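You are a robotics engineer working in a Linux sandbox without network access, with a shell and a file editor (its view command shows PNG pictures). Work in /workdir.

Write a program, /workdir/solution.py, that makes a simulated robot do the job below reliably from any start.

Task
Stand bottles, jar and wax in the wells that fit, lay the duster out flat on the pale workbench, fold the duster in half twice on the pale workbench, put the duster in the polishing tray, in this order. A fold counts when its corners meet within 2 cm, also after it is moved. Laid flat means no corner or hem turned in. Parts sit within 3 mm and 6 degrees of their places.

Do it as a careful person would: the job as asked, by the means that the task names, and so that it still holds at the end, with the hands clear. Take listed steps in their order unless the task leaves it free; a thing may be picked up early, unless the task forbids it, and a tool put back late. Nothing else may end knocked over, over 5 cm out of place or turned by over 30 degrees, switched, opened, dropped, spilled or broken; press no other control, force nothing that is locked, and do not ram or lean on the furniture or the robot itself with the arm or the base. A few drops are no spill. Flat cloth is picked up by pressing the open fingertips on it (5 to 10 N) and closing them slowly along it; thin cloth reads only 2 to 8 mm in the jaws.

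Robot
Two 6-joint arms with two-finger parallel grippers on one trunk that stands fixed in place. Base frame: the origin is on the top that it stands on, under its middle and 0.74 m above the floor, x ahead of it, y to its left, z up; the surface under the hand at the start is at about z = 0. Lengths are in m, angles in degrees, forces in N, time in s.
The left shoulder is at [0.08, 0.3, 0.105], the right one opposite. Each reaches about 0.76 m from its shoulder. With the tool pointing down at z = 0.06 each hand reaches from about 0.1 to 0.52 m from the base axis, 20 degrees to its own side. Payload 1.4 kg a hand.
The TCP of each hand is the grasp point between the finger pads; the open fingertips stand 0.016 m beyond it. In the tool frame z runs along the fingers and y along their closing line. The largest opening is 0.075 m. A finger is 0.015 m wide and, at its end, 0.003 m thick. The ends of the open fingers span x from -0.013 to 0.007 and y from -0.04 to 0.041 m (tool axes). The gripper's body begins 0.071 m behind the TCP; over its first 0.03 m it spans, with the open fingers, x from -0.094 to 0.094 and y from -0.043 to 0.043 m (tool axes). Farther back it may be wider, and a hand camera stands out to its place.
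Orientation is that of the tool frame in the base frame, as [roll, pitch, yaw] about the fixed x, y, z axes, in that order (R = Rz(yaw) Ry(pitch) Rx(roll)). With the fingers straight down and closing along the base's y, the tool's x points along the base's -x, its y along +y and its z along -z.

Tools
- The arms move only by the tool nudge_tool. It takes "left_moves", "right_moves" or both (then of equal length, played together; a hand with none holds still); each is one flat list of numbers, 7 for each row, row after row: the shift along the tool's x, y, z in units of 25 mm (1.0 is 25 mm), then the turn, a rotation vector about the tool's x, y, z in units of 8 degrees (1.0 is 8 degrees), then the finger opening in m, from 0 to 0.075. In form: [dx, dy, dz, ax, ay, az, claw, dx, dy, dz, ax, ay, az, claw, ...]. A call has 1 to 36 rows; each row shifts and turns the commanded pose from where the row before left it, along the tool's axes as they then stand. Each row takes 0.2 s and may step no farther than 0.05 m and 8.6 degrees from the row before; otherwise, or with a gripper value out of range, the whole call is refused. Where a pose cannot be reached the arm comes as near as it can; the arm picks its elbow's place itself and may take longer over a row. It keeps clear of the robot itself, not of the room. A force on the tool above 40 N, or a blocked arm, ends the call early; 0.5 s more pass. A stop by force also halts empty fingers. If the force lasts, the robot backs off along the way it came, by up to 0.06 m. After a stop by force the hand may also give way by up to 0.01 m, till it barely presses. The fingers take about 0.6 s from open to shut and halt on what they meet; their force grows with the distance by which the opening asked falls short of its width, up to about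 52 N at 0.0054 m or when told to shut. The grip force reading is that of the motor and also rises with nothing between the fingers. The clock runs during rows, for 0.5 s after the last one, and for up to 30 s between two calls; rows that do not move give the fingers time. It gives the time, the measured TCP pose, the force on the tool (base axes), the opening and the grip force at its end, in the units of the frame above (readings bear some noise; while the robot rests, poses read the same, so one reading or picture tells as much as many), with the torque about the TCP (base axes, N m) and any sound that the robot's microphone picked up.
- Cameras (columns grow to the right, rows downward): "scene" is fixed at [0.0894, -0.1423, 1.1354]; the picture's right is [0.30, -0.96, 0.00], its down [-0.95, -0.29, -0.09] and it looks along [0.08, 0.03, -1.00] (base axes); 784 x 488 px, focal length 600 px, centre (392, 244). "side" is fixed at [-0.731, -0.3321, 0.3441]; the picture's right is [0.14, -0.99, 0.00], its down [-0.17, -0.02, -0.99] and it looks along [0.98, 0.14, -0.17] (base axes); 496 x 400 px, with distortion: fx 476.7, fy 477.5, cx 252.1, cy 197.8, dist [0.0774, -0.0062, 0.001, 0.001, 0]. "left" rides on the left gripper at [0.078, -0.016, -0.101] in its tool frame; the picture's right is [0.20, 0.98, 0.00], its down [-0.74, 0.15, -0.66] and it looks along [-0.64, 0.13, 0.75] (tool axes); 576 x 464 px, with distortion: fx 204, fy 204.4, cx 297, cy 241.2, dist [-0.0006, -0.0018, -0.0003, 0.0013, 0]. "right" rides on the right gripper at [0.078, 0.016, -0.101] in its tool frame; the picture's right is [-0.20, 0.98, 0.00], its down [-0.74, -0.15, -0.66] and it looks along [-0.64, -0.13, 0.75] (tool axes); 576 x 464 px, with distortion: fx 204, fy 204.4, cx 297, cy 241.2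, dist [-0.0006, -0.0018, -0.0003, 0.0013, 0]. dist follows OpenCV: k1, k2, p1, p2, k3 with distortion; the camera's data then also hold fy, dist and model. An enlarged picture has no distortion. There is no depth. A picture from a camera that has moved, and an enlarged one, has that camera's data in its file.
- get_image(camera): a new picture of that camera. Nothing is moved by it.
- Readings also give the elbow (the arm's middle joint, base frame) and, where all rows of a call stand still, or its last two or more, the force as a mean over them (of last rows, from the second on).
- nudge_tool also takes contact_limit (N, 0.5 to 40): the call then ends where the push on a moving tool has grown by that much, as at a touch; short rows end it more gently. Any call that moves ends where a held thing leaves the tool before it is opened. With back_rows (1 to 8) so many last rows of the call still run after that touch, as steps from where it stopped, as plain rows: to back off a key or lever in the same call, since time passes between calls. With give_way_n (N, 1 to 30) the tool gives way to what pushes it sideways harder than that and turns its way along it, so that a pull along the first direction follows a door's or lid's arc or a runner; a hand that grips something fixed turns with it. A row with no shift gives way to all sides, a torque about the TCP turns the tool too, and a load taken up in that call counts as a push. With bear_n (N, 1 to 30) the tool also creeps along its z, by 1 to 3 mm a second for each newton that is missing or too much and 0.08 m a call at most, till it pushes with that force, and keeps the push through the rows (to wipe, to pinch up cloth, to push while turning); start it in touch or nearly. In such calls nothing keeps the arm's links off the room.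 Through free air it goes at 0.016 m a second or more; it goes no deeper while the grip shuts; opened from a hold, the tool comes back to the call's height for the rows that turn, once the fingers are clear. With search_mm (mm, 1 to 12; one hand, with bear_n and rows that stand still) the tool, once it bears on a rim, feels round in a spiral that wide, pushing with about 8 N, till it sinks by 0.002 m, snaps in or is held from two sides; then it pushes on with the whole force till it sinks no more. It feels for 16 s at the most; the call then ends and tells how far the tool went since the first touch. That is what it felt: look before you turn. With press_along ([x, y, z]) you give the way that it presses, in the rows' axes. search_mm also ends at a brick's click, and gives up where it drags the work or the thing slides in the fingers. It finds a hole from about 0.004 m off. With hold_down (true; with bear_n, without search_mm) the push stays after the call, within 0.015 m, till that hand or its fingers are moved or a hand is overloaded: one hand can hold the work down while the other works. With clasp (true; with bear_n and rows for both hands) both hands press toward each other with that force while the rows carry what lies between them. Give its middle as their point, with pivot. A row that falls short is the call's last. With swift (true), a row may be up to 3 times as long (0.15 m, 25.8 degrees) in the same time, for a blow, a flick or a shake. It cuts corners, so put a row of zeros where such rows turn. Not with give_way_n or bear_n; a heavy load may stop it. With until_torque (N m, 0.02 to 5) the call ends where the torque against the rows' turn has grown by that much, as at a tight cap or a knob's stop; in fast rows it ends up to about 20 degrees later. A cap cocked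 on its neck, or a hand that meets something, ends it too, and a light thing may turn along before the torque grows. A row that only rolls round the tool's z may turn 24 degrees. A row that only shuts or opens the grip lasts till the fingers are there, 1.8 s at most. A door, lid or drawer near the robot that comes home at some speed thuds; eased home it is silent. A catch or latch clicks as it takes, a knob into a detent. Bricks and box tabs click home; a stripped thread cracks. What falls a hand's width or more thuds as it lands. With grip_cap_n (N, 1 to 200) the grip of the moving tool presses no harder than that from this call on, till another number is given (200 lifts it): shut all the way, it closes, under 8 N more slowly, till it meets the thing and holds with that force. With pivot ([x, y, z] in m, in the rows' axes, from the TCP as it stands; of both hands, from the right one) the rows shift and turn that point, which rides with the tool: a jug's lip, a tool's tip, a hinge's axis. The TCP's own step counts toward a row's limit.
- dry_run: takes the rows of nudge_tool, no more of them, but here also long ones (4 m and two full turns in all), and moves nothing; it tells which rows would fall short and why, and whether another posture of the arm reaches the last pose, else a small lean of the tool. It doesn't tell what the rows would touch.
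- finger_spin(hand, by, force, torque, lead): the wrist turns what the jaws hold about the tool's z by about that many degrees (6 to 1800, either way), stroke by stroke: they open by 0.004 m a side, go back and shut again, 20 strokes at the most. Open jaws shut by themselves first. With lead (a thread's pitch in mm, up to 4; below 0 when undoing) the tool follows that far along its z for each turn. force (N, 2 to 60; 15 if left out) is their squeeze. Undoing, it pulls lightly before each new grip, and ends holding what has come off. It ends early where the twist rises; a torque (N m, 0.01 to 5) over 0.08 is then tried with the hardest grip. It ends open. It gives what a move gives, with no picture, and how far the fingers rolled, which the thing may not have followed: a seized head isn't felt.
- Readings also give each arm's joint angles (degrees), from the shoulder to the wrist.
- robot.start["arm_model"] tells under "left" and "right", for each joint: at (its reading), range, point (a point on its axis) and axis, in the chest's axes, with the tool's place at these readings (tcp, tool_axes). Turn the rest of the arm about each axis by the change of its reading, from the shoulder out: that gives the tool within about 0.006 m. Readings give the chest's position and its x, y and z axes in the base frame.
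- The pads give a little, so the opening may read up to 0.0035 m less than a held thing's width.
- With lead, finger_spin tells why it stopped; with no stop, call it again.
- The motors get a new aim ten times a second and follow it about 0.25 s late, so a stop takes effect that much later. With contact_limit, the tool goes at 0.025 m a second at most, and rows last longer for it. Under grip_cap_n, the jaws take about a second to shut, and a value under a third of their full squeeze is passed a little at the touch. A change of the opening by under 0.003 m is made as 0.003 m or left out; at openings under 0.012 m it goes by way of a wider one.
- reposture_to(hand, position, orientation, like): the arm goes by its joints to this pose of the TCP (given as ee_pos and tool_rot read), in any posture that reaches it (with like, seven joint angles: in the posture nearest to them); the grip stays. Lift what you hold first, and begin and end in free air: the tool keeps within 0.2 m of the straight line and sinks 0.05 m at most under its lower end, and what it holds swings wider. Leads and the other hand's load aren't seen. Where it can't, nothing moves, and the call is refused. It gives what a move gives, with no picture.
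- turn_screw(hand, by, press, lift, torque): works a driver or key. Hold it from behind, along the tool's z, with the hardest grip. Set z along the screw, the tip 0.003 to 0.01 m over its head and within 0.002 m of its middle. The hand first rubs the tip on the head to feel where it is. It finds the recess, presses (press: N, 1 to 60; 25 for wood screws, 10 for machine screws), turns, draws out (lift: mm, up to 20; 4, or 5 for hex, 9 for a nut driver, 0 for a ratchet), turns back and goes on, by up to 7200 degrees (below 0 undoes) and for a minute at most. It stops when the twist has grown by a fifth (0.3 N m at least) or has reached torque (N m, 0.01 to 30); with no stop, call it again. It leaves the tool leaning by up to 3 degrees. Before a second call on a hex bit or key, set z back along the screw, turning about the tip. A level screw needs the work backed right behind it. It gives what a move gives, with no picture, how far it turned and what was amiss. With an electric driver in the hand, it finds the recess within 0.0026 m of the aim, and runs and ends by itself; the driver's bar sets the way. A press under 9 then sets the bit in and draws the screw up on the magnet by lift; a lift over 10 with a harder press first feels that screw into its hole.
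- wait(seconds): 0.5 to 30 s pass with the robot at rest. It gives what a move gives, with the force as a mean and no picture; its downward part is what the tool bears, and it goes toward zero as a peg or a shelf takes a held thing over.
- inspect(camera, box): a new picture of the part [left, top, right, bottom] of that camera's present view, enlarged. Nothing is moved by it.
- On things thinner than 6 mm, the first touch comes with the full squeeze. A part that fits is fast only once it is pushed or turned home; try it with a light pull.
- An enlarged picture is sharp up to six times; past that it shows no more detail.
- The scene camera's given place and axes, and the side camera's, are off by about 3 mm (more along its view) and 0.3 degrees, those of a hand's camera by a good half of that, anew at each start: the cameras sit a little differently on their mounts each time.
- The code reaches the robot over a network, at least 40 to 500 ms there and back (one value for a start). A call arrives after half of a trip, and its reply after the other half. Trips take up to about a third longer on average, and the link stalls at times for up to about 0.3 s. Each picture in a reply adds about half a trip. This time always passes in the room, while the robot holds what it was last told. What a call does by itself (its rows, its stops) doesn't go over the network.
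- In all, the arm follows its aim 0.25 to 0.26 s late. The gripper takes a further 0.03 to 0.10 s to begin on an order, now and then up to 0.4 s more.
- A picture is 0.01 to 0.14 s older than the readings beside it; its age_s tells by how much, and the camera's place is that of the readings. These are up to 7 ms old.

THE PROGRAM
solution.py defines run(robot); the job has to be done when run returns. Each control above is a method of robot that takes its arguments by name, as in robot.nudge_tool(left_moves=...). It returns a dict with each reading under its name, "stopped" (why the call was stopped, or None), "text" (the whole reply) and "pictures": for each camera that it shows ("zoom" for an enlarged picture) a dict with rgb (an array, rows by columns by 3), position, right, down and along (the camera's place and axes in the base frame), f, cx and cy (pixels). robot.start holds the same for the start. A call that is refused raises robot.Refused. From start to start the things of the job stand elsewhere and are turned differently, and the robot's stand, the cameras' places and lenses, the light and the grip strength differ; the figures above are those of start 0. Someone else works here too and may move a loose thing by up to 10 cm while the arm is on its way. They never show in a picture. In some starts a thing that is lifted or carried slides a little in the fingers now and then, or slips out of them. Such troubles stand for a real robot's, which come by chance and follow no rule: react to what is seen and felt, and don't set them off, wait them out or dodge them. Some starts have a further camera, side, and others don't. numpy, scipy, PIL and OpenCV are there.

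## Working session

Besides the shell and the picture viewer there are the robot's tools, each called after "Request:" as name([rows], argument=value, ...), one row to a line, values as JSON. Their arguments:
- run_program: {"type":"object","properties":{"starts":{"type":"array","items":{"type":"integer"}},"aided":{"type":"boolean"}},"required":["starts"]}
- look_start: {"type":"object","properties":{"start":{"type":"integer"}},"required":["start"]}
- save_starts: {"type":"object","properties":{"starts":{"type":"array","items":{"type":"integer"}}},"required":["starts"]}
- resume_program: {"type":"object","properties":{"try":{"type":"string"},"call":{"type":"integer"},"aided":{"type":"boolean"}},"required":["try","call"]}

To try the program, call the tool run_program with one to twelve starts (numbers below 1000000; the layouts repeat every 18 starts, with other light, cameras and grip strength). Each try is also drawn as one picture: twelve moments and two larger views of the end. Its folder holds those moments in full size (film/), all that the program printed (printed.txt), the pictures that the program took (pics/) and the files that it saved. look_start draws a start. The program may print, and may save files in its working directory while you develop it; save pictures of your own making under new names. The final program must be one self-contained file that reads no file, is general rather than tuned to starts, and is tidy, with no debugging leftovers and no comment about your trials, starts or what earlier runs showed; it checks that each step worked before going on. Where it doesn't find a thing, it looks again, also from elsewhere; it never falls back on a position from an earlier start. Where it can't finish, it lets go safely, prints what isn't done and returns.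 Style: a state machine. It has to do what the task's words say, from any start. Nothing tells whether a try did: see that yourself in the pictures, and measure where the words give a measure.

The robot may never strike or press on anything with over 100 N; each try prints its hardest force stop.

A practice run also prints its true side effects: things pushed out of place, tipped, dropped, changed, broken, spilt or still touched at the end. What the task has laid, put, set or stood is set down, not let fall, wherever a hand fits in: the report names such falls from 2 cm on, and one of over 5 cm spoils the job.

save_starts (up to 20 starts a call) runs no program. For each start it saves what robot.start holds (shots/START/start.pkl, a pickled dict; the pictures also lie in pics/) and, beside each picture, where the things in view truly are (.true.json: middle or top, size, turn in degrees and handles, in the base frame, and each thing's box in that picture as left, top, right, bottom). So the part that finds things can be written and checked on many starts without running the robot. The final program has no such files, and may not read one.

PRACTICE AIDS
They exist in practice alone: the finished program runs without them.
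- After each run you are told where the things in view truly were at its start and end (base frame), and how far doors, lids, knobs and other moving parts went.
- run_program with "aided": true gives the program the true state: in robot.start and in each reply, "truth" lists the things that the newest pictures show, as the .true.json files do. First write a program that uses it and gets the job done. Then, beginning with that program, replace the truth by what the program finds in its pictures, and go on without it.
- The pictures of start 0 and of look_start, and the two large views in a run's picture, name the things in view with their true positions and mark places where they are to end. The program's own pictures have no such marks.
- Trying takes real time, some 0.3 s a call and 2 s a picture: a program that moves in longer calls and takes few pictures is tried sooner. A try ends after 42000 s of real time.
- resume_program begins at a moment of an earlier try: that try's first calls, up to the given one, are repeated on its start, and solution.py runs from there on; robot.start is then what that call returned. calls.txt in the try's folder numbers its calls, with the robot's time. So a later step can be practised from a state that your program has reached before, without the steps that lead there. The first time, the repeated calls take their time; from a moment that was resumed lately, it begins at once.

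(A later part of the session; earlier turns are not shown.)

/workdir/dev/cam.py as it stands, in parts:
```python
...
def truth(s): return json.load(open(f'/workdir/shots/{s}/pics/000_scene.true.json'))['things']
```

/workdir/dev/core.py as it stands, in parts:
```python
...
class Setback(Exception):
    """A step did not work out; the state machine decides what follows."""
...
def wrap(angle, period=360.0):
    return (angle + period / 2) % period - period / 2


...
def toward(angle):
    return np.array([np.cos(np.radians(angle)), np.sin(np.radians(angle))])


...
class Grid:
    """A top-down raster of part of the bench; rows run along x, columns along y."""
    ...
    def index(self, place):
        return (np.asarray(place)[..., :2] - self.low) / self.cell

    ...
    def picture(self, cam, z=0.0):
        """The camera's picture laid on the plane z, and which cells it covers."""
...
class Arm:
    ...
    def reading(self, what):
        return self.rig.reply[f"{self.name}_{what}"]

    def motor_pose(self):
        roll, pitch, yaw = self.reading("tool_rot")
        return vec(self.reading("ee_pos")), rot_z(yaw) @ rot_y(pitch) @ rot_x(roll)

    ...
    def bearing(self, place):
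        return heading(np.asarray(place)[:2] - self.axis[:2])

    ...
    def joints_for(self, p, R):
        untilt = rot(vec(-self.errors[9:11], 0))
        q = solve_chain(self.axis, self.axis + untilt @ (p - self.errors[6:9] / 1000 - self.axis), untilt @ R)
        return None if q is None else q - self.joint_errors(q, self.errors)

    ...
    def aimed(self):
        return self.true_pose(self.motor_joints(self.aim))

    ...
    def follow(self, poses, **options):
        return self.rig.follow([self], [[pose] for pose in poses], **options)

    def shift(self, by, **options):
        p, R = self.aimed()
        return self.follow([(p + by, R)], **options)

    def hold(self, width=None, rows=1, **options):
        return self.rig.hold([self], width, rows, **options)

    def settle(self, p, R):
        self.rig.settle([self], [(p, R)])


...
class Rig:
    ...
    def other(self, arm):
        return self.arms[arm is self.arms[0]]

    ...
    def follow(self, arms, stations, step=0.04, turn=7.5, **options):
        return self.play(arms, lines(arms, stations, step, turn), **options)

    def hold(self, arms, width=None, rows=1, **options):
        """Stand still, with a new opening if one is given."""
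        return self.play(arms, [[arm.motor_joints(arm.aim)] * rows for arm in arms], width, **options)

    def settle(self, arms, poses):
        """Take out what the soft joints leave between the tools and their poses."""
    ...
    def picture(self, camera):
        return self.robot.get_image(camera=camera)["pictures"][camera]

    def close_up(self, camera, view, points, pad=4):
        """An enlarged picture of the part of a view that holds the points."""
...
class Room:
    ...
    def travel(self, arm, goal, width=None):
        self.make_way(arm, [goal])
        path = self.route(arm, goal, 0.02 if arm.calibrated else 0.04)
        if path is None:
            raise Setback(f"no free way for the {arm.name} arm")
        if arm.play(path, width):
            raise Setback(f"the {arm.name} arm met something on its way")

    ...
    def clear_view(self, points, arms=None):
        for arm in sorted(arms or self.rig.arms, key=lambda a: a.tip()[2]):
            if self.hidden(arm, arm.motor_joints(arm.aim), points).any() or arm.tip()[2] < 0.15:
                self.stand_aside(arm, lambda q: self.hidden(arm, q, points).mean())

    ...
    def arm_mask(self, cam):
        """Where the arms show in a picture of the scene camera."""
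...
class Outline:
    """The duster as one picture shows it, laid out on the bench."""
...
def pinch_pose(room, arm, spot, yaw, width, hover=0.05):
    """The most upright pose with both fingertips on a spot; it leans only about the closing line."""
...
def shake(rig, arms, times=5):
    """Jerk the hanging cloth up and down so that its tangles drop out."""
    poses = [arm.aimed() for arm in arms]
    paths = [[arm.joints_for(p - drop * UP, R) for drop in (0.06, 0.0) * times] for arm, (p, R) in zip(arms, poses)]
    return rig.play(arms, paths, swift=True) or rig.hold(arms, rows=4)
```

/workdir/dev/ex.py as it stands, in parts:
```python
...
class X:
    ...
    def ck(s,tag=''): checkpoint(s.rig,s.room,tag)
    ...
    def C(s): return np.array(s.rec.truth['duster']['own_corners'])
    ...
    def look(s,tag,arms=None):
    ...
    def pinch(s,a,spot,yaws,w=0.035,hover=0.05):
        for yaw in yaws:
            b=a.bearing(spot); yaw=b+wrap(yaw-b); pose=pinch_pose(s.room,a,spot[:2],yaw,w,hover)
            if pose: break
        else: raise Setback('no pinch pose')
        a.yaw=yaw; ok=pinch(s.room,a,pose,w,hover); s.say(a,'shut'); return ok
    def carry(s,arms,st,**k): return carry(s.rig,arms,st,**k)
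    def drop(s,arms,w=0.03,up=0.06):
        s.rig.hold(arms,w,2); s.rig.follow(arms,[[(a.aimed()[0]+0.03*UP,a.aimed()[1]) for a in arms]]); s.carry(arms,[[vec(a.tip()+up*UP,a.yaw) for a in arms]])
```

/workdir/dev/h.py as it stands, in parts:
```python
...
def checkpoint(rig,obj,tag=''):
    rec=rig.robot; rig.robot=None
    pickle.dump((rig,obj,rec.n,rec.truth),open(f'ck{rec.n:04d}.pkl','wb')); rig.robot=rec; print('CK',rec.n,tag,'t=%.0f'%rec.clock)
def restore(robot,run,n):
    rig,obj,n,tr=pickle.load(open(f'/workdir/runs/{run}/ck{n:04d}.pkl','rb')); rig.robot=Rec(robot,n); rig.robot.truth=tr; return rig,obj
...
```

```bash
cd /workdir; cat parts/50_slide.py parts/60_cloth.py parts/70_hands.py; cat dev/h.py dev/ex.py dev/mv.py dev/build.py dev/mont.py; cat solution.py; ls runs/027_start9
```

```text
# ----------------------------------------------------------- sliding the tray

RIM_SPOTS = ([(vec(side * 0.1166, y), 90) for side in (-1, 1) for y in (-0.13, -0.09, -0.04, 0.0, 0.04)]
             + [(vec(x, -0.1566), 0) for x in (-0.08, 0.0, 0.08)])


def tray_from_above(room):
    """Measure the tray's place with the scene camera; gives the enlarged picture, or None."""
    rig, tray = room.rig, room.tray
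    for again in (False, True):
        if again:
            believed = vec(tray.middle, tray.yaw)
            if tray.find(rig.picture("scene")) < 0.45:
                tray.put(believed)
                break
        points = tray.to_base([vec(x, y, 0) for x in np.linspace(-0.13, 0.13, 6) for y in np.linspace(-0.17, 0.17, 7)])
        room.clear_view(points)
        view = rig.close_up("scene", rig.scene, np.vstack([tray.outline(0.02), tray.outline(0, 0.1)]))
        blocked, believed = room.arm_mask(view), vec(tray.middle, tray.yaw)
        pixels = project(view, points)
        shown = in_picture(view, pixels) & (sample(blocked, pixels) == 0)
        if shown.mean() > 0.55 and tray.fit(view, blocked, 20) > 0.5:
            return view
        tray.put(believed)
    return None


def find_tray(room):
    """Measure the tray's place, from above or else with a hand camera; gives the picture."""
    view, tray = tray_from_above(room), room.tray
    if view is not None:
        return view
    for arm in sorted((a for a in room.rig.arms if a.calibrated), key=lambda a: -a.radius(tray.middle)):
        for q in tray_views(room, arm, 3):
            room.travel(arm, q, OPEN)
            view, believed = hand_picture(room.rig, arm), vec(tray.middle, tray.yaw)
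            if tray.fit(view, finger_mask(view["rgb"]), 20) > 0.45:
                return view
            tray.put(believed)
    raise Setback("the tray is not to be seen")


def tray_course(tray, stops):
    """Places (x, y, yaw) of the tray, a small step apart, on its way through the stops."""
    course = [vec(tray.middle, tray.yaw)]
    for stop in stops:
        start = course[-1]
        move = vec(stop[:2] - start[:2], wrap(stop[2] - start[2]))
        count = int(max(1, np.linalg.norm(move[:2]) / 0.012, abs(move[2]) / 3))
        course += [start + move * k / count for k in range(1, count + 1)]
    return course


def rim_pose(place, spot, yaw, lean):
    R = rot_z(place[2]) @ leaning(yaw, abs(lean), yaw + (180 if lean < 0 else 0))
    return vec(place[:2], 0) + rot_z(place[2]) @ vec(spot, 0.012) - R @ FINGERTIP, R


def best_rim_grip(room, course):
    """The arm and the poses with which one grip on the rim takes the tray farthest along its course."""
    tray, best = room.tray, (0, None, [])
    for arm, (spot, along), flip, lean in itertools.product(room.rig.arms, RIM_SPOTS, (0, 180), (0, -15, 15, -30, 30)):
        poses, least = [], 90
        for place in course:
            pose = rim_pose(place, spot, along + flip, lean)
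            q = arm.joints_for(*pose)
            if min(slack(q), slack(arm.joints_for(pose[0] + 0.045 * UP, pose[1]))) < 3:
                break
            tray.put(place)
            if room.clearance(arm, q, 0.024, touching=True, others=False) < 0.006:
                break
            poses.append(pose)
            least = min(least, slack(q))
        score = len(poses) + (min(least, 20) - abs(lean) / 3) / 40
        if len(poses) > 1 and score > best[0]:
            best = score, arm, poses
    tray.put(course[0])
    return best[1:]


def slide_tray(room, goal):
    """Slide the tray by its rim to a place (x, y, yaw), turning it where there is room to."""
    rig, tray = room.rig, room.tray
    for _ in range(8):
        turn = abs(wrap(goal[2] - tray.yaw))
        if dist(tray.middle, goal[:2]) < 0.012 and turn < 3:
            return
        room_to_turn = vec(0.29, np.clip(tray.middle[1], -0.08, 0.08))
        course = tray_course(tray, [vec(room_to_turn, tray.yaw), vec(room_to_turn, goal[2]), goal] if turn > 10 else [goal])
        arm, poses = best_rim_grip(room, course)
        if arm is None:
            raise Setback("no grip on the tray's rim is within reach")
        p, R = poses[0]
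        room.make_way(arm, [arm.joints_for(*pose) for pose in poses[::4]])
        room.travel(arm, arm.joints_for(p + 0.045 * UP, R), 0.024)
        arm.settle(p + 0.03 * UP, R)
        if not arm.follow([(p, R)], step=0.01, contact_limit=15):
            arm.hold(0.0)
            if 0.003 < arm.reading("width") < 0.01:
                if not arm.follow(poses[1:], step=0.015):
                    arm.settle(*poses[-1])
                tray.put(course[np.argmin([dist(pose[0], arm.pose()[0]) for pose in poses])])
        arm.hold(0.024)
        arm.shift(0.04 * UP)
        find_tray(room)
    raise Setback("the tray did not get to its place")

# ------------------------------------------------------------ seeing the duster

SIDE = 0.34


def yellowness(rgb):
    return tints(rgb, 0.7)[2]


class Outline:
    """The duster as one picture shows it, laid out on the bench."""

    def __init__(self, room, cam, blocked, low, high):
        self.grid = Grid(low, high, 0.0015)
        self.rgb, seen = self.grid.picture(cam, 0.003)
        places = self.grid.places()
        self.seen = seen & (sample(blocked, project(cam, np.dstack([places, 0 * seen]))) == 0)
        yellow = yellowness(self.rgb)
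        wood = np.percentile(yellow[self.seen & (room.tray.gap(places) > 0.01) & room.grid.read(room.bare, places)], 25)
        mask = ndimage.binary_opening((yellow > wood + 0.2) & seen & (room.tray.gap(places) > 0.01), iterations=2)
        labels, count = ndimage.label(mask)
        self.mask = ndimage.binary_fill_holes(labels == 1 + np.argmax(np.bincount(labels.ravel(), minlength=2)[1:]))
        self.area = self.mask.sum() * self.grid.cell ** 2
        contour = max(cv2.findContours(self.mask.astype(np.uint8), cv2.RETR_EXTERNAL, cv2.CHAIN_APPROX_NONE)[0], key=len)
        self.rim = self.grid.place(contour[:, 0, ::-1])
        self.middle = places[self.mask].mean(0)
        self.depth = ndimage.distance_transform_edt(self.mask) * self.grid.cell

# ---------------------------------------------------------- handling the duster

def pinch_pose(room, arm, spot, yaw, width, hover=0.05):
    """The most upright pose with both fingertips on a spot; it leans only about the closing line."""
    for lean in sorted(range(-45, 46, 3), key=abs):
        R = leaning(yaw, abs(lean), yaw + (180 if lean < 0 else 0))
        p = vec(spot, 0) - R @ FINGERTIP
        joints = [arm.joints_for(p + z * UP, R) for z in (0.0, hover)]
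        if min(map(slack, joints)) > 3 and room.clearance(arm, joints[0], width, touching=True, others=False) > 0.004:
            return p, R
    return None


def pinch(room, arm, pose, width, hover=0.05):
    """Press the open fingertips on the cloth and close them; tells whether they hold some."""
    p, R = pose
    room.travel(arm, arm.joints_for(p + hover * UP, R), width)
    arm.follow([(p + 0.025 * UP, R)], step=0.02)
    arm.settle(p + 0.025 * UP, R)
    arm.follow([(p + 0.008 * UP, R)], step=0.008)
    press = dict(bear_n=7, press_along=(R.T @ -UP).tolist())
    arm.hold(rows=5, **press)
    arm.hold(0.0, rows=6, **press)
    return arm.reading("width") > 0.001


def carry(rig, arms, stations, step=0.03, **options):
    """Take the fingertips through stations that give (x, y, z, yaw) for each hand."""
    last, poses = np.array([vec(arm.tip(), arm.yaw) for arm in arms]), []
    for station in np.array(stations, float):
        count = int(1 + max(np.linalg.norm((station - last)[:, :3], axis=1).max() / 0.05, abs(station - last)[:, 3].max() / 15))
        for k in range(1, count + 1):
            poses.append([arm.easy_pose(at[:3], at[3]) for arm, at in zip(arms, last + (station - last) * k / count)])
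        last = station
    for arm, at in zip(arms, last):
        arm.yaw = at[3]
    return rig.follow(arms, poses, step=step, turn=6, **options)


def shake(rig, arms, times=5):
    """Jerk the hanging cloth up and down so that its tangles drop out."""
    poses = [arm.aimed() for arm in arms]
    paths = [[arm.joints_for(p - drop * UP, R) for drop in (0.06, 0.0) * times] for arm, (p, R) in zip(arms, poses)]
    return rig.play(arms, paths, swift=True) or rig.hold(arms, rows=4)

"""dev harness: counting wrapper, checkpoints, picture dumps"""
import sys,pickle,json,glob,os,time; sys.path.insert(0,'/workdir/dev')
import numpy as np, cv2
np.set_printoptions(precision=3,suppress=True,linewidth=170)
class Rec:
    def __init__(s,robot,n=0,save=True):
        s.r=robot; s.n=n; s.start=robot.start; s.Refused=robot.Refused; s.truth={}; s.save=save; s.clock=0; s.readings=None; s.note(robot.start)
    def note(s,rep):
        for t in rep.get('truth') or []:
            if t['name'] not in s.truth or ('centre' in t)==('centre' in s.truth[t['name']]): s.truth[t['name']]=t
        s.clock=rep.get('clock',getattr(s,'clock',0))
    def __getattr__(s,name):
        if name.startswith('__'): raise AttributeError(name)
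        def call(**k):
            rep=getattr(s.r,name)(**k); s.n+=1; s.note(rep); s.last=rep
            if s.save and name in('get_image','inspect'):
                c=list(rep['pictures'].values())[0]; f=f"v{s.n:04d}_{k['camera']}{'z' if name=='inspect' else ''}"
                cv2.imwrite(f+'.png',c['rgb'][...,::-1])
                json.dump({**{a:(b.tolist() if hasattr(b,'tolist') else b) for a,b in c.items() if a!='rgb'},'truth':rep.get('truth'),'r':getattr(s,'readings',None)},open(f+'.json','w'))
            if name in('nudge_tool','wait'):
                odd=[l for l in rep['text'].split('\n') if l.strip() and not l.startswith(('clock','left_','right_','chest','left joints','right joints','stops so far'))]
                if odd: print(f'   !{s.n}',' | '.join(odd)[:330])
            if name in('nudge_tool','wait'): s.readings={a:b for a,b in rep.items() if a.startswith(('left','right'))}
            return rep
        return call
def checkpoint(rig,obj,tag=''):
    rec=rig.robot; rig.robot=None
    pickle.dump((rig,obj,rec.n,rec.truth),open(f'ck{rec.n:04d}.pkl','wb')); rig.robot=rec; print('CK',rec.n,tag,'t=%.0f'%rec.clock)
def restore(robot,run,n):
    rig,obj,n,tr=pickle.load(open(f'/workdir/runs/{run}/ck{n:04d}.pkl','rb')); rig.robot=Rec(robot,n); rig.robot.truth=tr; return rig,obj
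def load(f):
    c=json.load(open(f[:-4]+'.json')); c['rgb']=cv2.imread(f)[...,::-1].copy()
    for k in('position','right','down','along'): c[k]=np.array(c[k])
    return c
from h import *; from core import *
CK={9:('024_start9',72),4:('026_start4',86),1:('026_start1',88),16:('024_start16',74),15:('024_start15',153),0:('026_start0',90)}
class X:
    def __init__(s,robot,run,n):
        s.rig,s.room=restore(robot,run,n); s.rec=s.rig.robot; s.near=s.rig.arms[0 if s.room.open_side>0 else 1]; s.far=s.rig.other(s.near); s.sg=s.near.side
        s.area=np.array([[x,y*s.sg,0] for x in np.linspace(.12,.55,7) for y in np.linspace(-.15,.35,8)]); s.room.bare[:]=True
    def ck(s,tag=''): checkpoint(s.rig,s.room,tag)
    @property
    def C(s): return np.array(s.rec.truth['duster']['own_corners'])
    def say(s,a,tag): print(f'  {tag}: tip',a.tip(),'w',a.reading('width'),'g',a.reading('grasp_force'))
    def look(s,tag,arms=None):
        if arms!=[]: s.room.clear_view(s.area,arms)
        c=s.rig.close_up('scene',s.rig.scene,np.array([[x,y*s.sg,0] for x in(.07,.56) for y in(-.17,.4)]))
        d=s.rec.truth['duster']; g=Grid([0.03,0.11*s.sg-0.32],[0.6,0.11*s.sg+0.32],0.00125)
        o=g.picture(c)[0][::-1,::-1,::-1].copy()
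        for k,q in enumerate(d.get('own_corners',[])):
            i=g.index(q); uv=(int(g.shape[1]-1-i[1]),int(g.shape[0]-1-i[0])); cv2.circle(o,uv,4,(255,0,0),1); cv2.putText(o,str(k),uv,0,0.5,(255,0,0),1)
        cv2.imwrite(f'o{s.rec.n:04d}_{tag}.png',o)
        print(tag,d.get('own_corners'),d.get('lies_open'),d['top_z'],{k:v for k,v in d.items() if k not in('name','centre','corners','own_corners','lies_open','top_z','box')} or '')
        s.o=Outline(s.room,c,s.room.arm_mask(c),[0.03,0.11*s.sg-0.32],[0.6,0.11*s.sg+0.32]); return s.o
    def pinch(s,a,spot,yaws,w=0.035,hover=0.05):
        for yaw in yaws:
            b=a.bearing(spot); yaw=b+wrap(yaw-b); pose=pinch_pose(s.room,a,spot[:2],yaw,w,hover)
            if pose: break
        else: raise Setback('no pinch pose')
        a.yaw=yaw; ok=pinch(s.room,a,pose,w,hover); s.say(a,'shut'); return ok
    def carry(s,arms,st,**k): return carry(s.rig,arms,st,**k)
    def drop(s,arms,w=0.03,up=0.06):
        s.rig.hold(arms,w,2); s.rig.follow(arms,[[(a.aimed()[0]+0.03*UP,a.aimed()[1]) for a in arms]]); s.carry(arms,[[vec(a.tip()+up*UP,a.yaw) for a in arms]])
import sys,glob,os; sys.path.insert(0,'/workdir/dev')
from mont import *
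run=sys.argv[1]; pat=sys.argv[2] if len(sys.argv)>2 else 'v*'; cols=int(sys.argv[3]) if len(sys.argv)>3 else 3; sc=float(sys.argv[4]) if len(sys.argv)>4 else 0.6
fs=[]
for r in sorted(glob.glob(f'/workdir/runs/{run}')):
  for p in pat.split(','): fs+=sorted(glob.glob(f'{r}/{p}.png')+glob.glob(f'{r}/{p}.jpg'))
a=int(sys.argv[5]) if len(sys.argv)>5 else 0; b=int(sys.argv[6]) if len(sys.argv)>6 else 40
print(len(fs)); fs=fs[a:b]
cv2.imwrite('/workdir/view/m.png',mont([cv2.imread(f) for f in fs],cols,sc,[(f.split('/')[3].split('start')[1]+':' if '*' in run else '')+os.path.basename(f)[:-4] for f in fs]))
import glob,sys
src=''.join(open(f).read() for f in sorted(glob.glob('/workdir/parts/*.py')))
open('/workdir/dev/core.py','w').write(src)
if len(sys.argv)>1: open('/workdir/solution.py','w').write(src)
import cv2, numpy as np, sys
def mont(ims, cols, scale=1.0, labels=None):
    h=max(i.shape[0] for i in ims); w=max(i.shape[1] for i in ims)
    rows=(len(ims)+cols-1)//cols
    out=np.zeros((rows*h,cols*w,3),np.uint8)
    for k,i in enumerate(ims):
        i=i.copy()
        if i.ndim==2: i=cv2.cvtColor(i,cv2.COLOR_GRAY2BGR)
        if labels: cv2.putText(i,str(labels[k]),(5,22),0,0.7,(0,0,255),2)
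        out[(k//cols)*h:(k//cols)*h+i.shape[0],(k%cols)*w:(k%cols)*w+i.shape[1]]=i
    if scale!=1: out=cv2.resize(out,None,fx=scale,fy=scale,interpolation=cv2.INTER_AREA if scale<1 else cv2.INTER_CUBIC)
    return out
import sys; sys.path.insert(0,'/workdir/dev')
from ex import *
def run(robot):
    x=X(robot,*CK[9]); a=x.near; rig=x.rig; sg=x.sg
    c=np.array(x.rec.truth['duster']['centre']); b=a.bearing(c)
    x.pinch(a,c[:2]-0.03*toward(b),[b],0.06,0.09); t=a.tip()
    def hanglay(tag,yaw0):
        t=a.tip()
        x.carry([a],[[vec(t[:2],0.1,a.yaw)],[vec(0.33,t[1],0.3,(a.yaw+yaw0)/2)],[vec(0.35,(t[1]-0.08*sg)/2,0.56,yaw0)],[vec(0.33,-0.08*sg,0.56,yaw0)]])
        shake(rig,[a]); rig.picture('side')
        x.carry([a],[[vec(0.33,-0.09*sg,0.48,yaw0)],[vec(0.31,0.2*sg,0.15,yaw0)],[vec(0.3,0.37*sg,0.03,yaw0)]])
        o=x.look(tag,[]); return o
    o=hanglay('first',-55*sg); x.ck()
    for k in range(3):
        t=a.tip(); x.drop([a]); o=x.look('free')
        c=o.rim[np.argmax(np.linalg.norm(o.rim-t[:2],axis=1))]
        near=o.grid.places()[o.mask&(np.linalg.norm(o.grid.places()-c,axis=2)<0.04)]; d=heading(near.mean(0)-c)
        x.pinch(a,c+0.03*toward(d),[d+180,d])
        o=hanglay('corner',-55*sg); x.ck()
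calls.txt
ck0085.pkl
ck0104.pkl
ck0122.pkl
ck0141.pkl
film
film.png
o0085_first.png
o0090_free.png
o0104_corner.png
o0109_free.png
o0122_corner.png
o0127_free.png
o0141_corner.png
pics
printed.txt
solution.py
v0083_side.json
v0083_side.png
v0085_scenez.json
v0085_scenez.png
v0090_scenez.json
v0090_scenez.png
v0102_side.json
v0102_side.png
v0104_scenez.json
v0104_scenez.png
v0109_scenez.json
v0109_scenez.png
v0120_side.json
v0120_side.png
v0122_scenez.json
v0122_scenez.png
v0127_scenez.json
v0127_scenez.png
v0139_side.json
v0139_side.png
v0141_scenez.json
v0141_scenez.png
```

```bash
cd /workdir; python3 dev/mv.py 027_start9 'o*' 4 0.8; cat runs/027_start9/printed.txt | head -60
```

```text
7
  shut: tip [0.268 0.55  0.002] w 0.0026 g 8.4
first [[0.268, 0.215, 0.001], [0.315, 0.218, 0.001], [0.321, 0.162, 0.003], [0.282, 0.191, 0.001]] 0.22 0.076 
CK 85  t=148
free [[0.268, 0.215, 0.001], [0.315, 0.218, 0.001], [0.321, 0.162, 0.003], [0.283, 0.192, 0.001]] 0.23 0.076 
  shut: tip [0.322 0.198 0.   ] w 0.0019 g 51.1
corner [[0.329, 0.016, 0.001], [0.258, 0.122, 0.036], [0.318, 0.343, 0.04], [0.214, 0.11, 0.004]] 0.38 0.048 
CK 104  t=186
free [[0.329, 0.016, 0.001], [0.26, 0.121, 0.034], [0.304, 0.338, 0.014], [0.215, 0.11, 0.003]] 0.39 0.047 
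  shut: tip [0.334 0.051 0.   ] w 0.0022 g 17.4
corner [[0.317, 0.342, 0.037], [0.348, 0.104, 0.005], [0.344, -0.015, 0.009], [0.325, 0.096, 0.01]] 0.35 0.037 
CK 122  t=227
free [[0.303, 0.447, 0.006], [0.348, 0.103, 0.005], [0.344, -0.015, 0.009], [0.325, 0.096, 0.01]] 0.37 0.023 
  shut: tip [0.342 0.02  0.001] w 0.0022 g 13.1
corner [[0.281, -0.014, 0.004], [0.339, 0.093, 0.023], [0.311, 0.343, 0.04], [0.218, 0.105, 0.018]] 0.33 0.04 
CK 141  t=270
```

View /workdir/view/m.png

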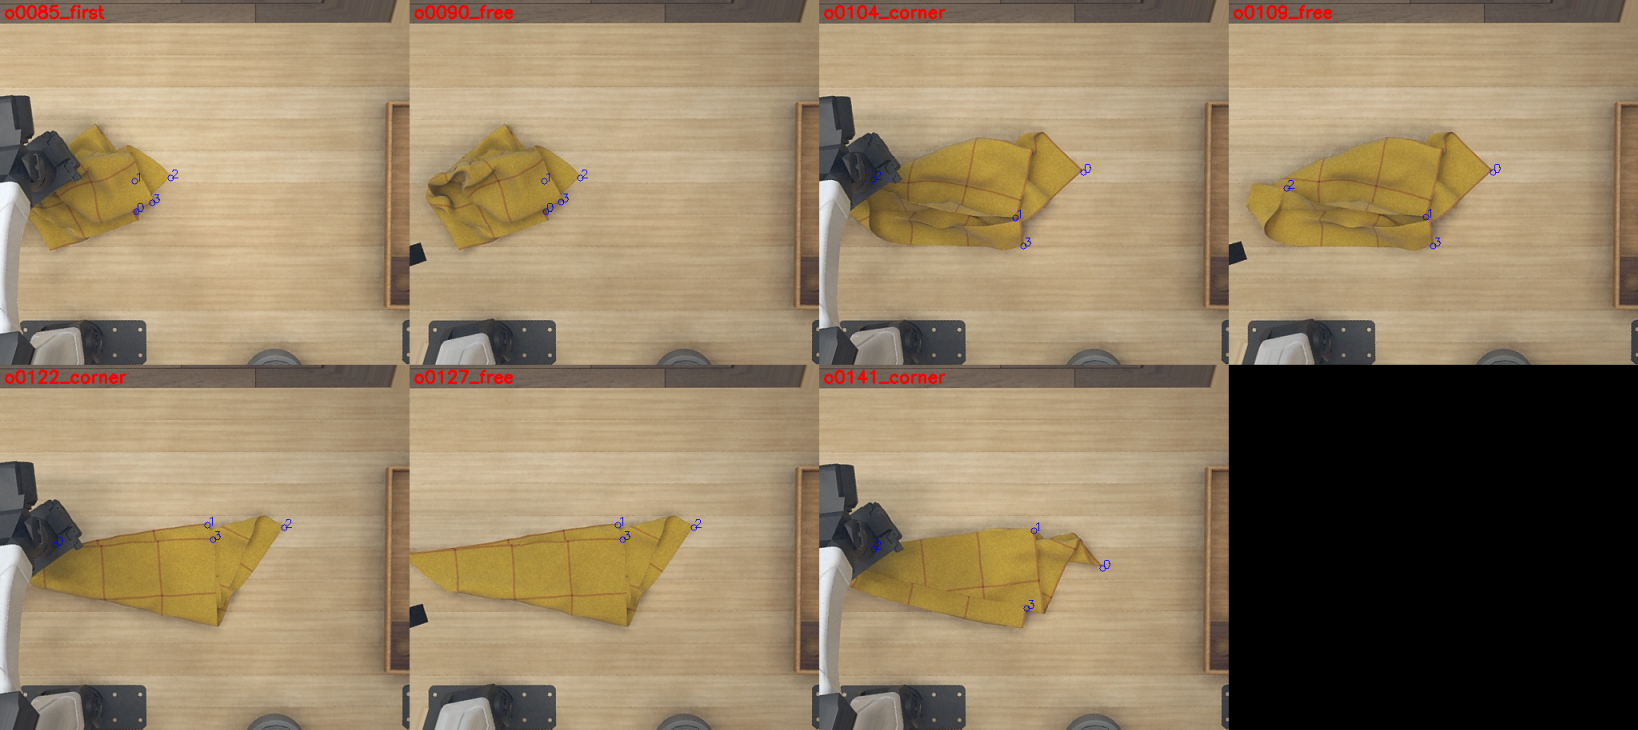

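```bash
cd /workdir; cat > solution.py <<'E'
import sys; sys.path.insert(0,'/workdir/dev')
from ex import *
def run(robot):
    x=X(robot,'027_start9',104); a=x.near; b=x.far; rig=x.rig; sg=x.sg
    c=x.C[3][:2]; d=60
    x.pinch(b,c+0.028*toward(d),[d],0.03)
    A,B=a.tip(),b.tip(); print(A,B)
    D=0.285; yc=0.03
    def st(xx,z,D=D,yl=-45,yr=45): return [vec(xx,yc+D/2,z,yl),vec(xx,yc-D/2,z,yr)]
    x.carry([a,b],[[vec(A[:2],0.08,a.yaw),vec(B[:2],0.08,b.yaw)],st(0.33,0.25,0.26),st(0.4,0.42)])
    rig.picture('side'); shake(rig,[a,b],3); rig.picture('side'); rig.picture('scene')
    x.carry([a,b],[st(0.46,0.33),st(0.44,0.28),st(0.2,0.06),st(0.15,0.015)])
    x.look('laid',[]); x.ck()
    x.drop([a,b]); x.look('free'); x.ck()
E
```

```text
(no output)
```

Request:
resume_program(try="027_start9", call=104, aided=true)

```text
start 9: the program ran to its end; ended at 226 s after 22 calls; force stops 1, the hardest at 53 N; side effects: none; picture: runs/028_start9/film.png
truly, at the start (base frame, m): polishing tray middle [0.243, -0.012, 0.014], turned 29.0 degrees; shellac bottle middle [0.284, 0.028, 0.054], turned 29.0 degrees; oil bottle middle [0.244, -0.119, 0.046], turned 29.0 degrees; pumice jar middle [0.323, -0.065, 0.034], turned 29.0 degrees; wax stick middle [0.201, -0.029, 0.044], turned 29.0 degrees; duster middle [0.294, 0.571, 0.017], its own corners [[0.241, 0.458, 0.001], [0.215, 0.587, 0.001], [0.411, 0.645, 0.001], [0.406, 0.59, 0.001]], 27% lying open; pale workbench top [0.16, 0.345, 0.0], turned -90.0 degrees; polishing tray top [0.26, -0.043, 0.006], turned 29.0 degrees
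truly, at the end (base frame, m): polishing tray middle [0.274, -0.292, 0.014], turned 89.0 degrees; shellac bottle middle [0.259, -0.237, 0.054], turned 89.0 degrees; oil bottle middle [0.368, -0.343, 0.046], turned 89.0 degrees; pumice jar middle [0.359, -0.248, 0.034], turned 89.0 degrees; wax stick middle [0.268, -0.337, 0.044], turned 89.0 degrees; duster middle [0.313, 0.181, 0.01], its own corners [[0.322, 0.08, 0.001], [0.37, 0.213, 0.004], [0.083, 0.166, 0.001], [0.362, 0.158, 0.002]], 27% lying open; pale workbench top [0.16, 0.345, 0.0], turned -90.0 degrees; polishing tray top [0.31, -0.292, 0.006], turned 89.0 degrees; yellow plug middle [0.385, 0.753, 0.007], turned 90.0 degrees
  shut: tip [0.229 0.133 0.001] w 0.0016 g 2.8
[0.304 0.368 0.024] [0.229 0.133 0.001]
   !113 stopped in row 3 (right hand): the held thing left the tool; the commanded pose is now the measured one
   !115 stopped in row 3 (right hand): the force on the tool passed its limit at 53 N (the readings are from after the stop); the commanded pose is now the measured one
laid [[0.322, 0.08, 0.001], [0.37, 0.213, 0.004], [0.165, 0.151, 0.029], [0.362, 0.158, 0.002]] 0.26 0.044 
CK 120  t=217
free [[0.322, 0.08, 0.001], [0.37, 0.213, 0.004], [0.083, 0.166, 0.001], [0.362, 0.158, 0.002]] 0.27 0.043 
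CK 126  t=226
```

```bash
cd /workdir; python3 dev/mv.py 028_start9 'v*side,v*scene,o*' 3 0.7; tail -25 runs/028_start9/calls.txt | cut -c1-260
```

```text
5
102 179.1 s get_image
103 186.2 s nudge_tool
104 186.4 s inspect
105 190.8 s nudge_tool
106 191.8 s nudge_tool
107 192.8 s nudge_tool
108 193.6 s nudge_tool
109 194.6 s nudge_tool
110 195.8 s nudge_tool
111 197.5 s nudge_tool
112 204.1 s nudge_tool
113 205.8 s nudge_tool
114 205.9 s get_image
115 207.1 s nudge_tool
116 207.3 s get_image
117 207.5 s get_image
118 215.5 s nudge_tool
119 217.2 s nudge_tool
120 217.3 s inspect
121 218.9 s nudge_tool
122 219.9 s nudge_tool
123 220.9 s nudge_tool
124 222.8 s nudge_tool
125 225.7 s nudge_tool
126 225.9 s inspect
```

View /workdir/view/m.png

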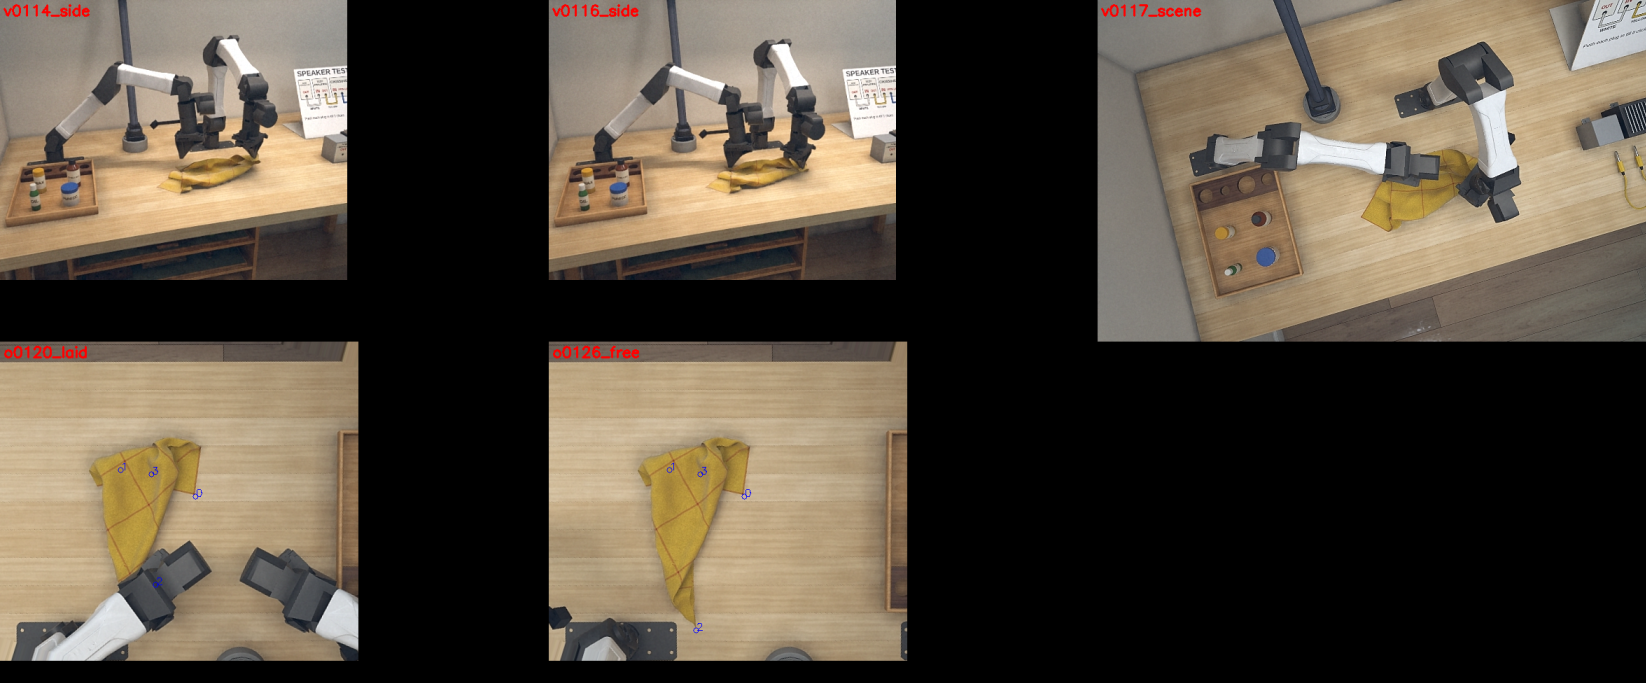

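```bash
cd /workdir
cat > dev/ex.py <<'E'
from h import *; from core import *
CK={9:('024_start9',72),4:('026_start4',86),1:('026_start1',88),16:('024_start16',74),15:('024_start15',153),0:('026_start0',90)}
class X:
    def __init__(s,robot,run,n):
        s.rig,s.room=restore(robot,run,n); s.rec=s.rig.robot; s.near=s.rig.arms[0 if s.room.open_side>0 else 1]; s.far=s.rig.other(s.near); s.sg=s.near.side
        s.L,s.R=s.rig.arms
        s.area=np.array([[x,y*s.sg,0] for x in np.linspace(.12,.55,7) for y in np.linspace(-.15,.3,8)]); s.room.bare[:]=True
    def ck(s,tag=''): checkpoint(s.rig,s.room,tag)
    @property
    def C(s): return np.array(s.rec.truth['duster']['own_corners'])
    def say(s,a,tag): print(f'  {tag}: tip',a.tip(),'w',a.reading('width'),'g',a.reading('grasp_force'))
    def look(s,tag,arms=None):
        if arms!=[]: s.room.clear_view(s.area,arms)
        c=s.rig.close_up('scene',s.rig.scene,np.array([[x,y*s.sg,0] for x in(.07,.56) for y in(-.17,.4)]))
        d=s.rec.truth['duster']; g=Grid([0.03,0.08*s.sg-0.3],[0.56,0.08*s.sg+0.3],0.00125)
        o=g.picture(c)[0][::-1,::-1,::-1].copy()
        for k,q in enumerate(d.get('own_corners',[])):
            i=g.index(q); uv=(int(g.shape[1]-1-i[1]),int(g.shape[0]-1-i[0])); cv2.circle(o,uv,4,(255,0,0),1); cv2.putText(o,str(k),uv,0,0.5,(255,0,0),1)
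        cv2.imwrite(f'o{s.rec.n:04d}_{tag}.png',o)
        print(tag,str(np.rint(s.C*1000).astype(int).tolist()).replace(' ',''),d.get('lies_open'),d['top_z'],{k:v for k,v in d.items() if k not in('name','centre','corners','own_corners','lies_open','top_z','box')} or '')
        s.o=Outline(s.room,c,s.room.arm_mask(c),[0.03,0.11*s.sg-0.32],[0.6,0.11*s.sg+0.32]); return s.o
    def pose(s,a,spot,yaws,w,hover):
        for yaw in yaws:
            b=a.bearing(spot); yaw=b+wrap(yaw-b); pose=pinch_pose(s.room,a,spot[:2],yaw,w,hover)
            if pose: a.yaw=yaw; return pose
        raise Setback('no pinch pose')
    def pinch(s,a,spot,yaws,w=0.035,hover=0.05,press=7,cap=None,pose=None):
        p,R=pose or s.pose(a,spot,yaws,w,hover)
        s.room.travel(a,a.joints_for(p+hover*UP,R),w)
        a.follow([(p+0.025*UP,R)],step=0.02); a.settle(p+0.025*UP,R); a.follow([(p+0.008*UP,R)],step=0.008)
        k=dict(bear_n=press,press_along=(R.T@-UP).tolist()); a.hold(rows=5,**k); t0=a.tip()
        if cap:
            a.hold(0.0,rows=10,grip_cap_n=cap,**k); w0=a.reading('width'); a.hold(0.0,rows=2,grip_cap_n=200)
        else: a.hold(0.0,rows=6,**k); w0=''
        w1,g1=a.reading('width'),a.reading('grasp_force'); a.aim=a.motor_pose()
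        st=a.shift(0.02*UP,step=0.01)
        print(f'  pinch {a.name[0]} off',np.rint(1000*(t0-p-R@FINGERTIP)),w0,w1,g1,'->',a.reading('width'),a.reading('grasp_force'))
        return not st and a.reading('width')>0.001
    def carry(s,arms,st,**k):
        r=carry(s.rig,arms,st,**k)
        if r: raise Setback(r)
    def drop(s,arms,w=0.03,up=0.06):
        s.rig.hold(arms,w,2); s.rig.follow(arms,[[(a.aimed()[0]+0.03*UP,a.aimed()[1]) for a in arms]]); s.carry(arms,[[vec(a.tip()+up*UP,a.yaw) for a in arms]])
E
cat > solution.py <<'E'
import sys; sys.path.insert(0,'/workdir/dev')
from ex import *
def run(robot):
    x=X(robot,'027_start9',104); a=x.near; b=x.far; rig=x.rig; sg=x.sg
    c=x.C[3][:2]; d=60
    if not x.pinch(b,c+0.035*toward(d),[d],0.045): return
    A,B=a.tip(),b.tip()
    D=0.28; yc=0.03
    def st(xx,z,D=D,yl=-45,yr=45): return [vec(xx,yc+D/2,z,yl),vec(xx,yc-D/2,z,yr)]
    x.carry([a,b],[[vec(A[:2],0.08,a.yaw),vec(B[:2],0.08,b.yaw)],st(0.33,0.25,0.26),st(0.4,0.42)])
    rig.picture('side'); shake(rig,[a,b],3); rig.picture('side'); rig.picture('scene')
    x.carry([a,b],[st(0.46,0.33),st(0.44,0.28),st(0.2,0.06),st(0.15,0.015)])
    x.look('laid',[]); x.ck()
    x.drop([a,b]); x.look('free'); x.ck()
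E
```

```text
(no output)
```

Request:
resume_program(try="027_start9", call=104, aided=true)

```text
start 9: the program ran to its end; ended at 205 s after 9 calls; force stops 0; side effects: pk cloth is still touched; picture: runs/029_start9/film.png
truly, at the start (base frame, m): polishing tray middle [0.243, -0.012, 0.014], turned 29.0 degrees; shellac bottle middle [0.284, 0.028, 0.054], turned 29.0 degrees; oil bottle middle [0.244, -0.119, 0.046], turned 29.0 degrees; pumice jar middle [0.323, -0.065, 0.034], turned 29.0 degrees; wax stick middle [0.201, -0.029, 0.044], turned 29.0 degrees; duster middle [0.294, 0.571, 0.017], its own corners [[0.241, 0.458, 0.001], [0.215, 0.587, 0.001], [0.411, 0.645, 0.001], [0.406, 0.59, 0.001]], 27% lying open; pale workbench top [0.16, 0.345, 0.0], turned -90.0 degrees; polishing tray top [0.26, -0.043, 0.006], turned 29.0 degrees
truly, at the end (base frame, m): polishing tray middle [0.274, -0.292, 0.014], turned 89.0 degrees; shellac bottle middle [0.259, -0.237, 0.054], turned 89.0 degrees; oil bottle middle [0.368, -0.343, 0.046], turned 89.0 degrees; pumice jar middle [0.359, -0.248, 0.034], turned 89.0 degrees; wax stick middle [0.268, -0.337, 0.044], turned 89.0 degrees; duster middle [0.29, 0.209, 0.011], its own corners [[0.33, 0.016, 0.001], [0.256, 0.126, 0.025], [0.317, 0.343, 0.039], [0.203, 0.112, 0.008]], 38% lying open; pale workbench top [0.16, 0.345, 0.0], turned -90.0 degrees; polishing tray top [0.31, -0.292, 0.006], turned 89.0 degrees; yellow plug middle [0.385, 0.753, 0.007], turned 90.0 degrees; yellow plug middle [0.385, 0.807, 0.007], turned 90.0 degrees; yellow lead middle [0.476, 0.78, 0.003]
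  pinch r off [1. 0. 1.]  0.0 26.8 -> 0.0 27.2
```

```bash
cd /workdir; sed -i 's/d=60/d=45/; s/c+0.035\*toward(d),\[d\],0.045/c+0.038*toward(d),[d],0.04/' solution.py
```

```text
(no output)
```

Request:
resume_program(try="027_start9", call=104, aided=true)

```text
start 9: the program crashed; ended at 211 s after 9 calls; force stops 0; side effects: pk cloth is still touched; picture: runs/030_start9/film.png
truly, at the start (base frame, m): polishing tray middle [0.243, -0.012, 0.014], turned 29.0 degrees; shellac bottle middle [0.284, 0.028, 0.054], turned 29.0 degrees; oil bottle middle [0.244, -0.119, 0.046], turned 29.0 degrees; pumice jar middle [0.323, -0.065, 0.034], turned 29.0 degrees; wax stick middle [0.201, -0.029, 0.044], turned 29.0 degrees; duster middle [0.294, 0.571, 0.017], its own corners [[0.241, 0.458, 0.001], [0.215, 0.587, 0.001], [0.411, 0.645, 0.001], [0.406, 0.59, 0.001]], 27% lying open; pale workbench top [0.16, 0.345, 0.0], turned -90.0 degrees; polishing tray top [0.26, -0.043, 0.006], turned 29.0 degrees
truly, at the end (base frame, m): polishing tray middle [0.274, -0.292, 0.014], turned 89.0 degrees; shellac bottle middle [0.259, -0.237, 0.054], turned 89.0 degrees; oil bottle middle [0.368, -0.343, 0.046], turned 89.0 degrees; pumice jar middle [0.359, -0.248, 0.034], turned 89.0 degrees; wax stick middle [0.268, -0.337, 0.044], turned 89.0 degrees; duster middle [0.361, 0.158, 0.182], its own corners [[0.359, 0.179, 0.001], [0.426, 0.078, 0.121], [0.388, 0.155, 0.44], [0.387, 0.099, 0.091]], 11% lying open; pale workbench top [0.16, 0.345, 0.0], turned -90.0 degrees; polishing tray top [0.31, -0.292, 0.006], turned 89.0 degrees
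  pinch r off [-0. -1.  1.]  0.0026 8.4 -> 0.0019 6.0
   !113 stopped in row 25 (right hand): the held thing left the tool; the commanded pose is now the measured one
Traceback (most recent call last):
  File "solution.py", line 10, in run
    x.carry([a,b],[[vec(A[:2],0.08,a.yaw),vec(B[:2],0.08,b.yaw)],st(0.33,0.25,0.26),st(0.4,0.42)])
    ~~~~~~~^^^^^^^^^^^^^^^^^^^^^^^^^^^^^^^^^^^^^^^^^^^^^^^^^^^^^^^^^^^^^^^^^^^^^^^^^^^^^^^^^^^^^^^
  File "/workdir/dev/ex.py", line 41, in carry
    if r: raise Setback(r)
          ^^^^^^^^^^^^^^^^
core.Setback: stopped in row 25 (right hand): the held thing left the tool; the commanded pose is now the measured one
```

```bash
cd /workdir; cat > solution.py <<'E'
import sys; sys.path.insert(0,'/workdir/dev')
from ex import *
def run(robot):
    x=X(robot,'027_start9',104); a=x.near; b=x.far; rig=x.rig; sg=x.sg
    c=x.C[3][:2]; d=45
    if not x.pinch(b,c+0.038*toward(d),[d],0.04): return
    A,B=a.tip(),b.tip()
    D=0.23; yc=0.03
    def st(xx,z,D=D,yl=-45,yr=45): return [vec(xx,yc+D/2,z,yl),vec(xx,yc-D/2,z,yr)]
    def say(): print([(k.reading('width'),k.reading('grasp_force')) for k in (a,b)])
    x.carry([a,b],[[vec(A[:2],0.08,a.yaw),vec(B[:2],0.08,b.yaw)]]); say()
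    x.carry([a,b],[st(0.33,0.25,0.22)]); say()
    x.carry([a,b],[st(0.4,0.42)]); say()
    rig.picture('side'); shake(rig,[a,b],3); say(); rig.picture('side'); rig.picture('scene'); print(x.C); x.ck()
    x.carry([a,b],[st(0.46,0.33),st(0.44,0.28),st(0.2,0.06),st(0.15,0.015)]); say()
    x.look('laid',[]); x.ck()
    x.drop([a,b]); x.look('free'); x.ck()
E
```

```text
(no output)
```

Request:
resume_program(try="027_start9", call=104, aided=true)

```text
start 9: the program ran to its end; ended at 201 s after 8 calls; force stops 0; side effects: pk cloth is still touched; picture: runs/031_start9/film.png
truly, at the start (base frame, m): polishing tray middle [0.243, -0.012, 0.014], turned 29.0 degrees; shellac bottle middle [0.284, 0.028, 0.054], turned 29.0 degrees; oil bottle middle [0.244, -0.119, 0.046], turned 29.0 degrees; pumice jar middle [0.323, -0.065, 0.034], turned 29.0 degrees; wax stick middle [0.201, -0.029, 0.044], turned 29.0 degrees; duster middle [0.294, 0.571, 0.017], its own corners [[0.241, 0.458, 0.001], [0.215, 0.587, 0.001], [0.411, 0.645, 0.001], [0.406, 0.59, 0.001]], 27% lying open; pale workbench top [0.16, 0.345, 0.0], turned -90.0 degrees; polishing tray top [0.26, -0.043, 0.006], turned 29.0 degrees
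truly, at the end (base frame, m): polishing tray middle [0.274, -0.292, 0.014], turned 89.0 degrees; shellac bottle middle [0.259, -0.237, 0.054], turned 89.0 degrees; oil bottle middle [0.368, -0.343, 0.046], turned 89.0 degrees; pumice jar middle [0.359, -0.248, 0.034], turned 89.0 degrees; wax stick middle [0.268, -0.337, 0.044], turned 89.0 degrees; duster middle [0.29, 0.209, 0.011], its own corners [[0.33, 0.016, 0.001], [0.262, 0.127, 0.02], [0.317, 0.343, 0.039], [0.208, 0.105, 0.001]], 39% lying open; pale workbench top [0.16, 0.345, 0.0], turned -90.0 degrees; polishing tray top [0.31, -0.292, 0.006], turned 89.0 degrees; yellow plug middle [0.385, 0.753, 0.007], turned 90.0 degrees; yellow plug middle [0.385, 0.807, 0.007], turned 90.0 degrees; yellow lead middle [0.476, 0.78, 0.003]
   !112 stopped in row 2 (right hand): the held thing left the tool; the commanded pose is now the measured one
  pinch r off [-0. -1.  0.]  0.0 39.2 -> 0.0 39.4
```

```bash
cd /workdir; cat > solution.py <<'E'
import sys; sys.path.insert(0,'/workdir/dev')
from ex import *
def run(robot):
    x=X(robot,'027_start9',104); a=x.near; b=x.far; rig=x.rig; sg=x.sg
    c=x.C[3][:2]; d=45; w=0.05
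    p,R=x.pose(b,c+0.045*toward(d),[d],w,0.05)
    x.room.travel(b,b.joints_for(p+0.05*UP,R),w)
    def pic(): x.rec.inspect(camera='right',box=[170,170,430,330])
    b.follow([(p+0.025*UP,R)],step=0.02); b.settle(p+0.025*UP,R); pic(); b.follow([(p+0.008*UP,R)],step=0.008)
    k=dict(bear_n=7,press_along=(R.T@-UP).tolist()); b.hold(rows=5,**k); pic(); x.ck()
    for ww in (0.04,0.03,0.02,0.013,0.0):
        b.hold(ww,rows=2,**k); print(ww,b.reading('width'),b.reading('grasp_force'),b.tip(),b.reading('contact_force')); pic()
    for i in range(3):
        b.hold(rows=2); print(b.reading('width'),b.reading('grasp_force'),b.tip())
    b.shift(0.03*UP,step=0.01); pic(); print(b.reading('width'),b.reading('grasp_force'),b.tip()); x.ck()
E
```

```text
(no output)
```

Request:
resume_program(try="027_start9", call=104, aided=true)

```text
start 9: the program ran to its end; ended at 219 s after 23 calls; force stops 0; side effects: pk cloth is still touched; picture: runs/032_start9/film.png
truly, at the start (base frame, m): polishing tray middle [0.243, -0.012, 0.014], turned 29.0 degrees; shellac bottle middle [0.284, 0.028, 0.054], turned 29.0 degrees; oil bottle middle [0.244, -0.119, 0.046], turned 29.0 degrees; pumice jar middle [0.323, -0.065, 0.034], turned 29.0 degrees; wax stick middle [0.201, -0.029, 0.044], turned 29.0 degrees; duster middle [0.294, 0.571, 0.017], its own corners [[0.241, 0.458, 0.001], [0.215, 0.587, 0.001], [0.411, 0.645, 0.001], [0.406, 0.59, 0.001]], 27% lying open; pale workbench top [0.16, 0.345, 0.0], turned -90.0 degrees; polishing tray top [0.26, -0.043, 0.006], turned 29.0 degrees
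truly, at the end (base frame, m): polishing tray middle [0.274, -0.292, 0.014], turned 89.0 degrees; shellac bottle middle [0.259, -0.237, 0.054], turned 89.0 degrees; oil bottle middle [0.368, -0.343, 0.046], turned 89.0 degrees; pumice jar middle [0.359, -0.248, 0.034], turned 89.0 degrees; wax stick middle [0.268, -0.337, 0.044], turned 89.0 degrees; duster middle [0.289, 0.204, 0.015], its own corners [[0.328, 0.014, 0.001], [0.249, 0.146, 0.044], [0.318, 0.342, 0.039], [0.202, 0.122, 0.038]], 34% lying open; pale workbench top [0.16, 0.345, 0.0], turned -90.0 degrees; polishing tray top [0.31, -0.292, 0.006], turned 89.0 degrees; yellow plug middle [0.385, 0.753, 0.007], turned 90.0 degrees; yellow plug middle [0.385, 0.807, 0.007], turned 90.0 degrees; yellow lead middle [0.476, 0.78, 0.003]
CK 112  t=197
0.04 0.04 1.4 [0.246 0.141 0.001] [0.8, 3.4, 7.7]
0.03 0.0304 1.5 [0.245 0.142 0.001] [-0.3, 0.1, 8.5]
0.02 0.0186 4.1 [0.246 0.142 0.001] [-0.1, -1.0, 7.9]
0.013 0.0122 5.1 [0.246 0.142 0.001] [-0.3, -0.4, 9.3]
0.0 0.0042 11.5 [0.246 0.143 0.001] [-0.8, -2.5, 9.5]
0.0042 11.9 [0.246 0.143 0.001]
0.0042 12.0 [0.246 0.143 0.001]
0.0042 11.0 [0.246 0.143 0.001]
0.0038 10.5 [0.245 0.142 0.024]
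CK 127  t=218
```

```bash
cd /workdir; python3 dev/mv.py 032_start9 'v*rightz' 4 0.55
```

```text
8
```

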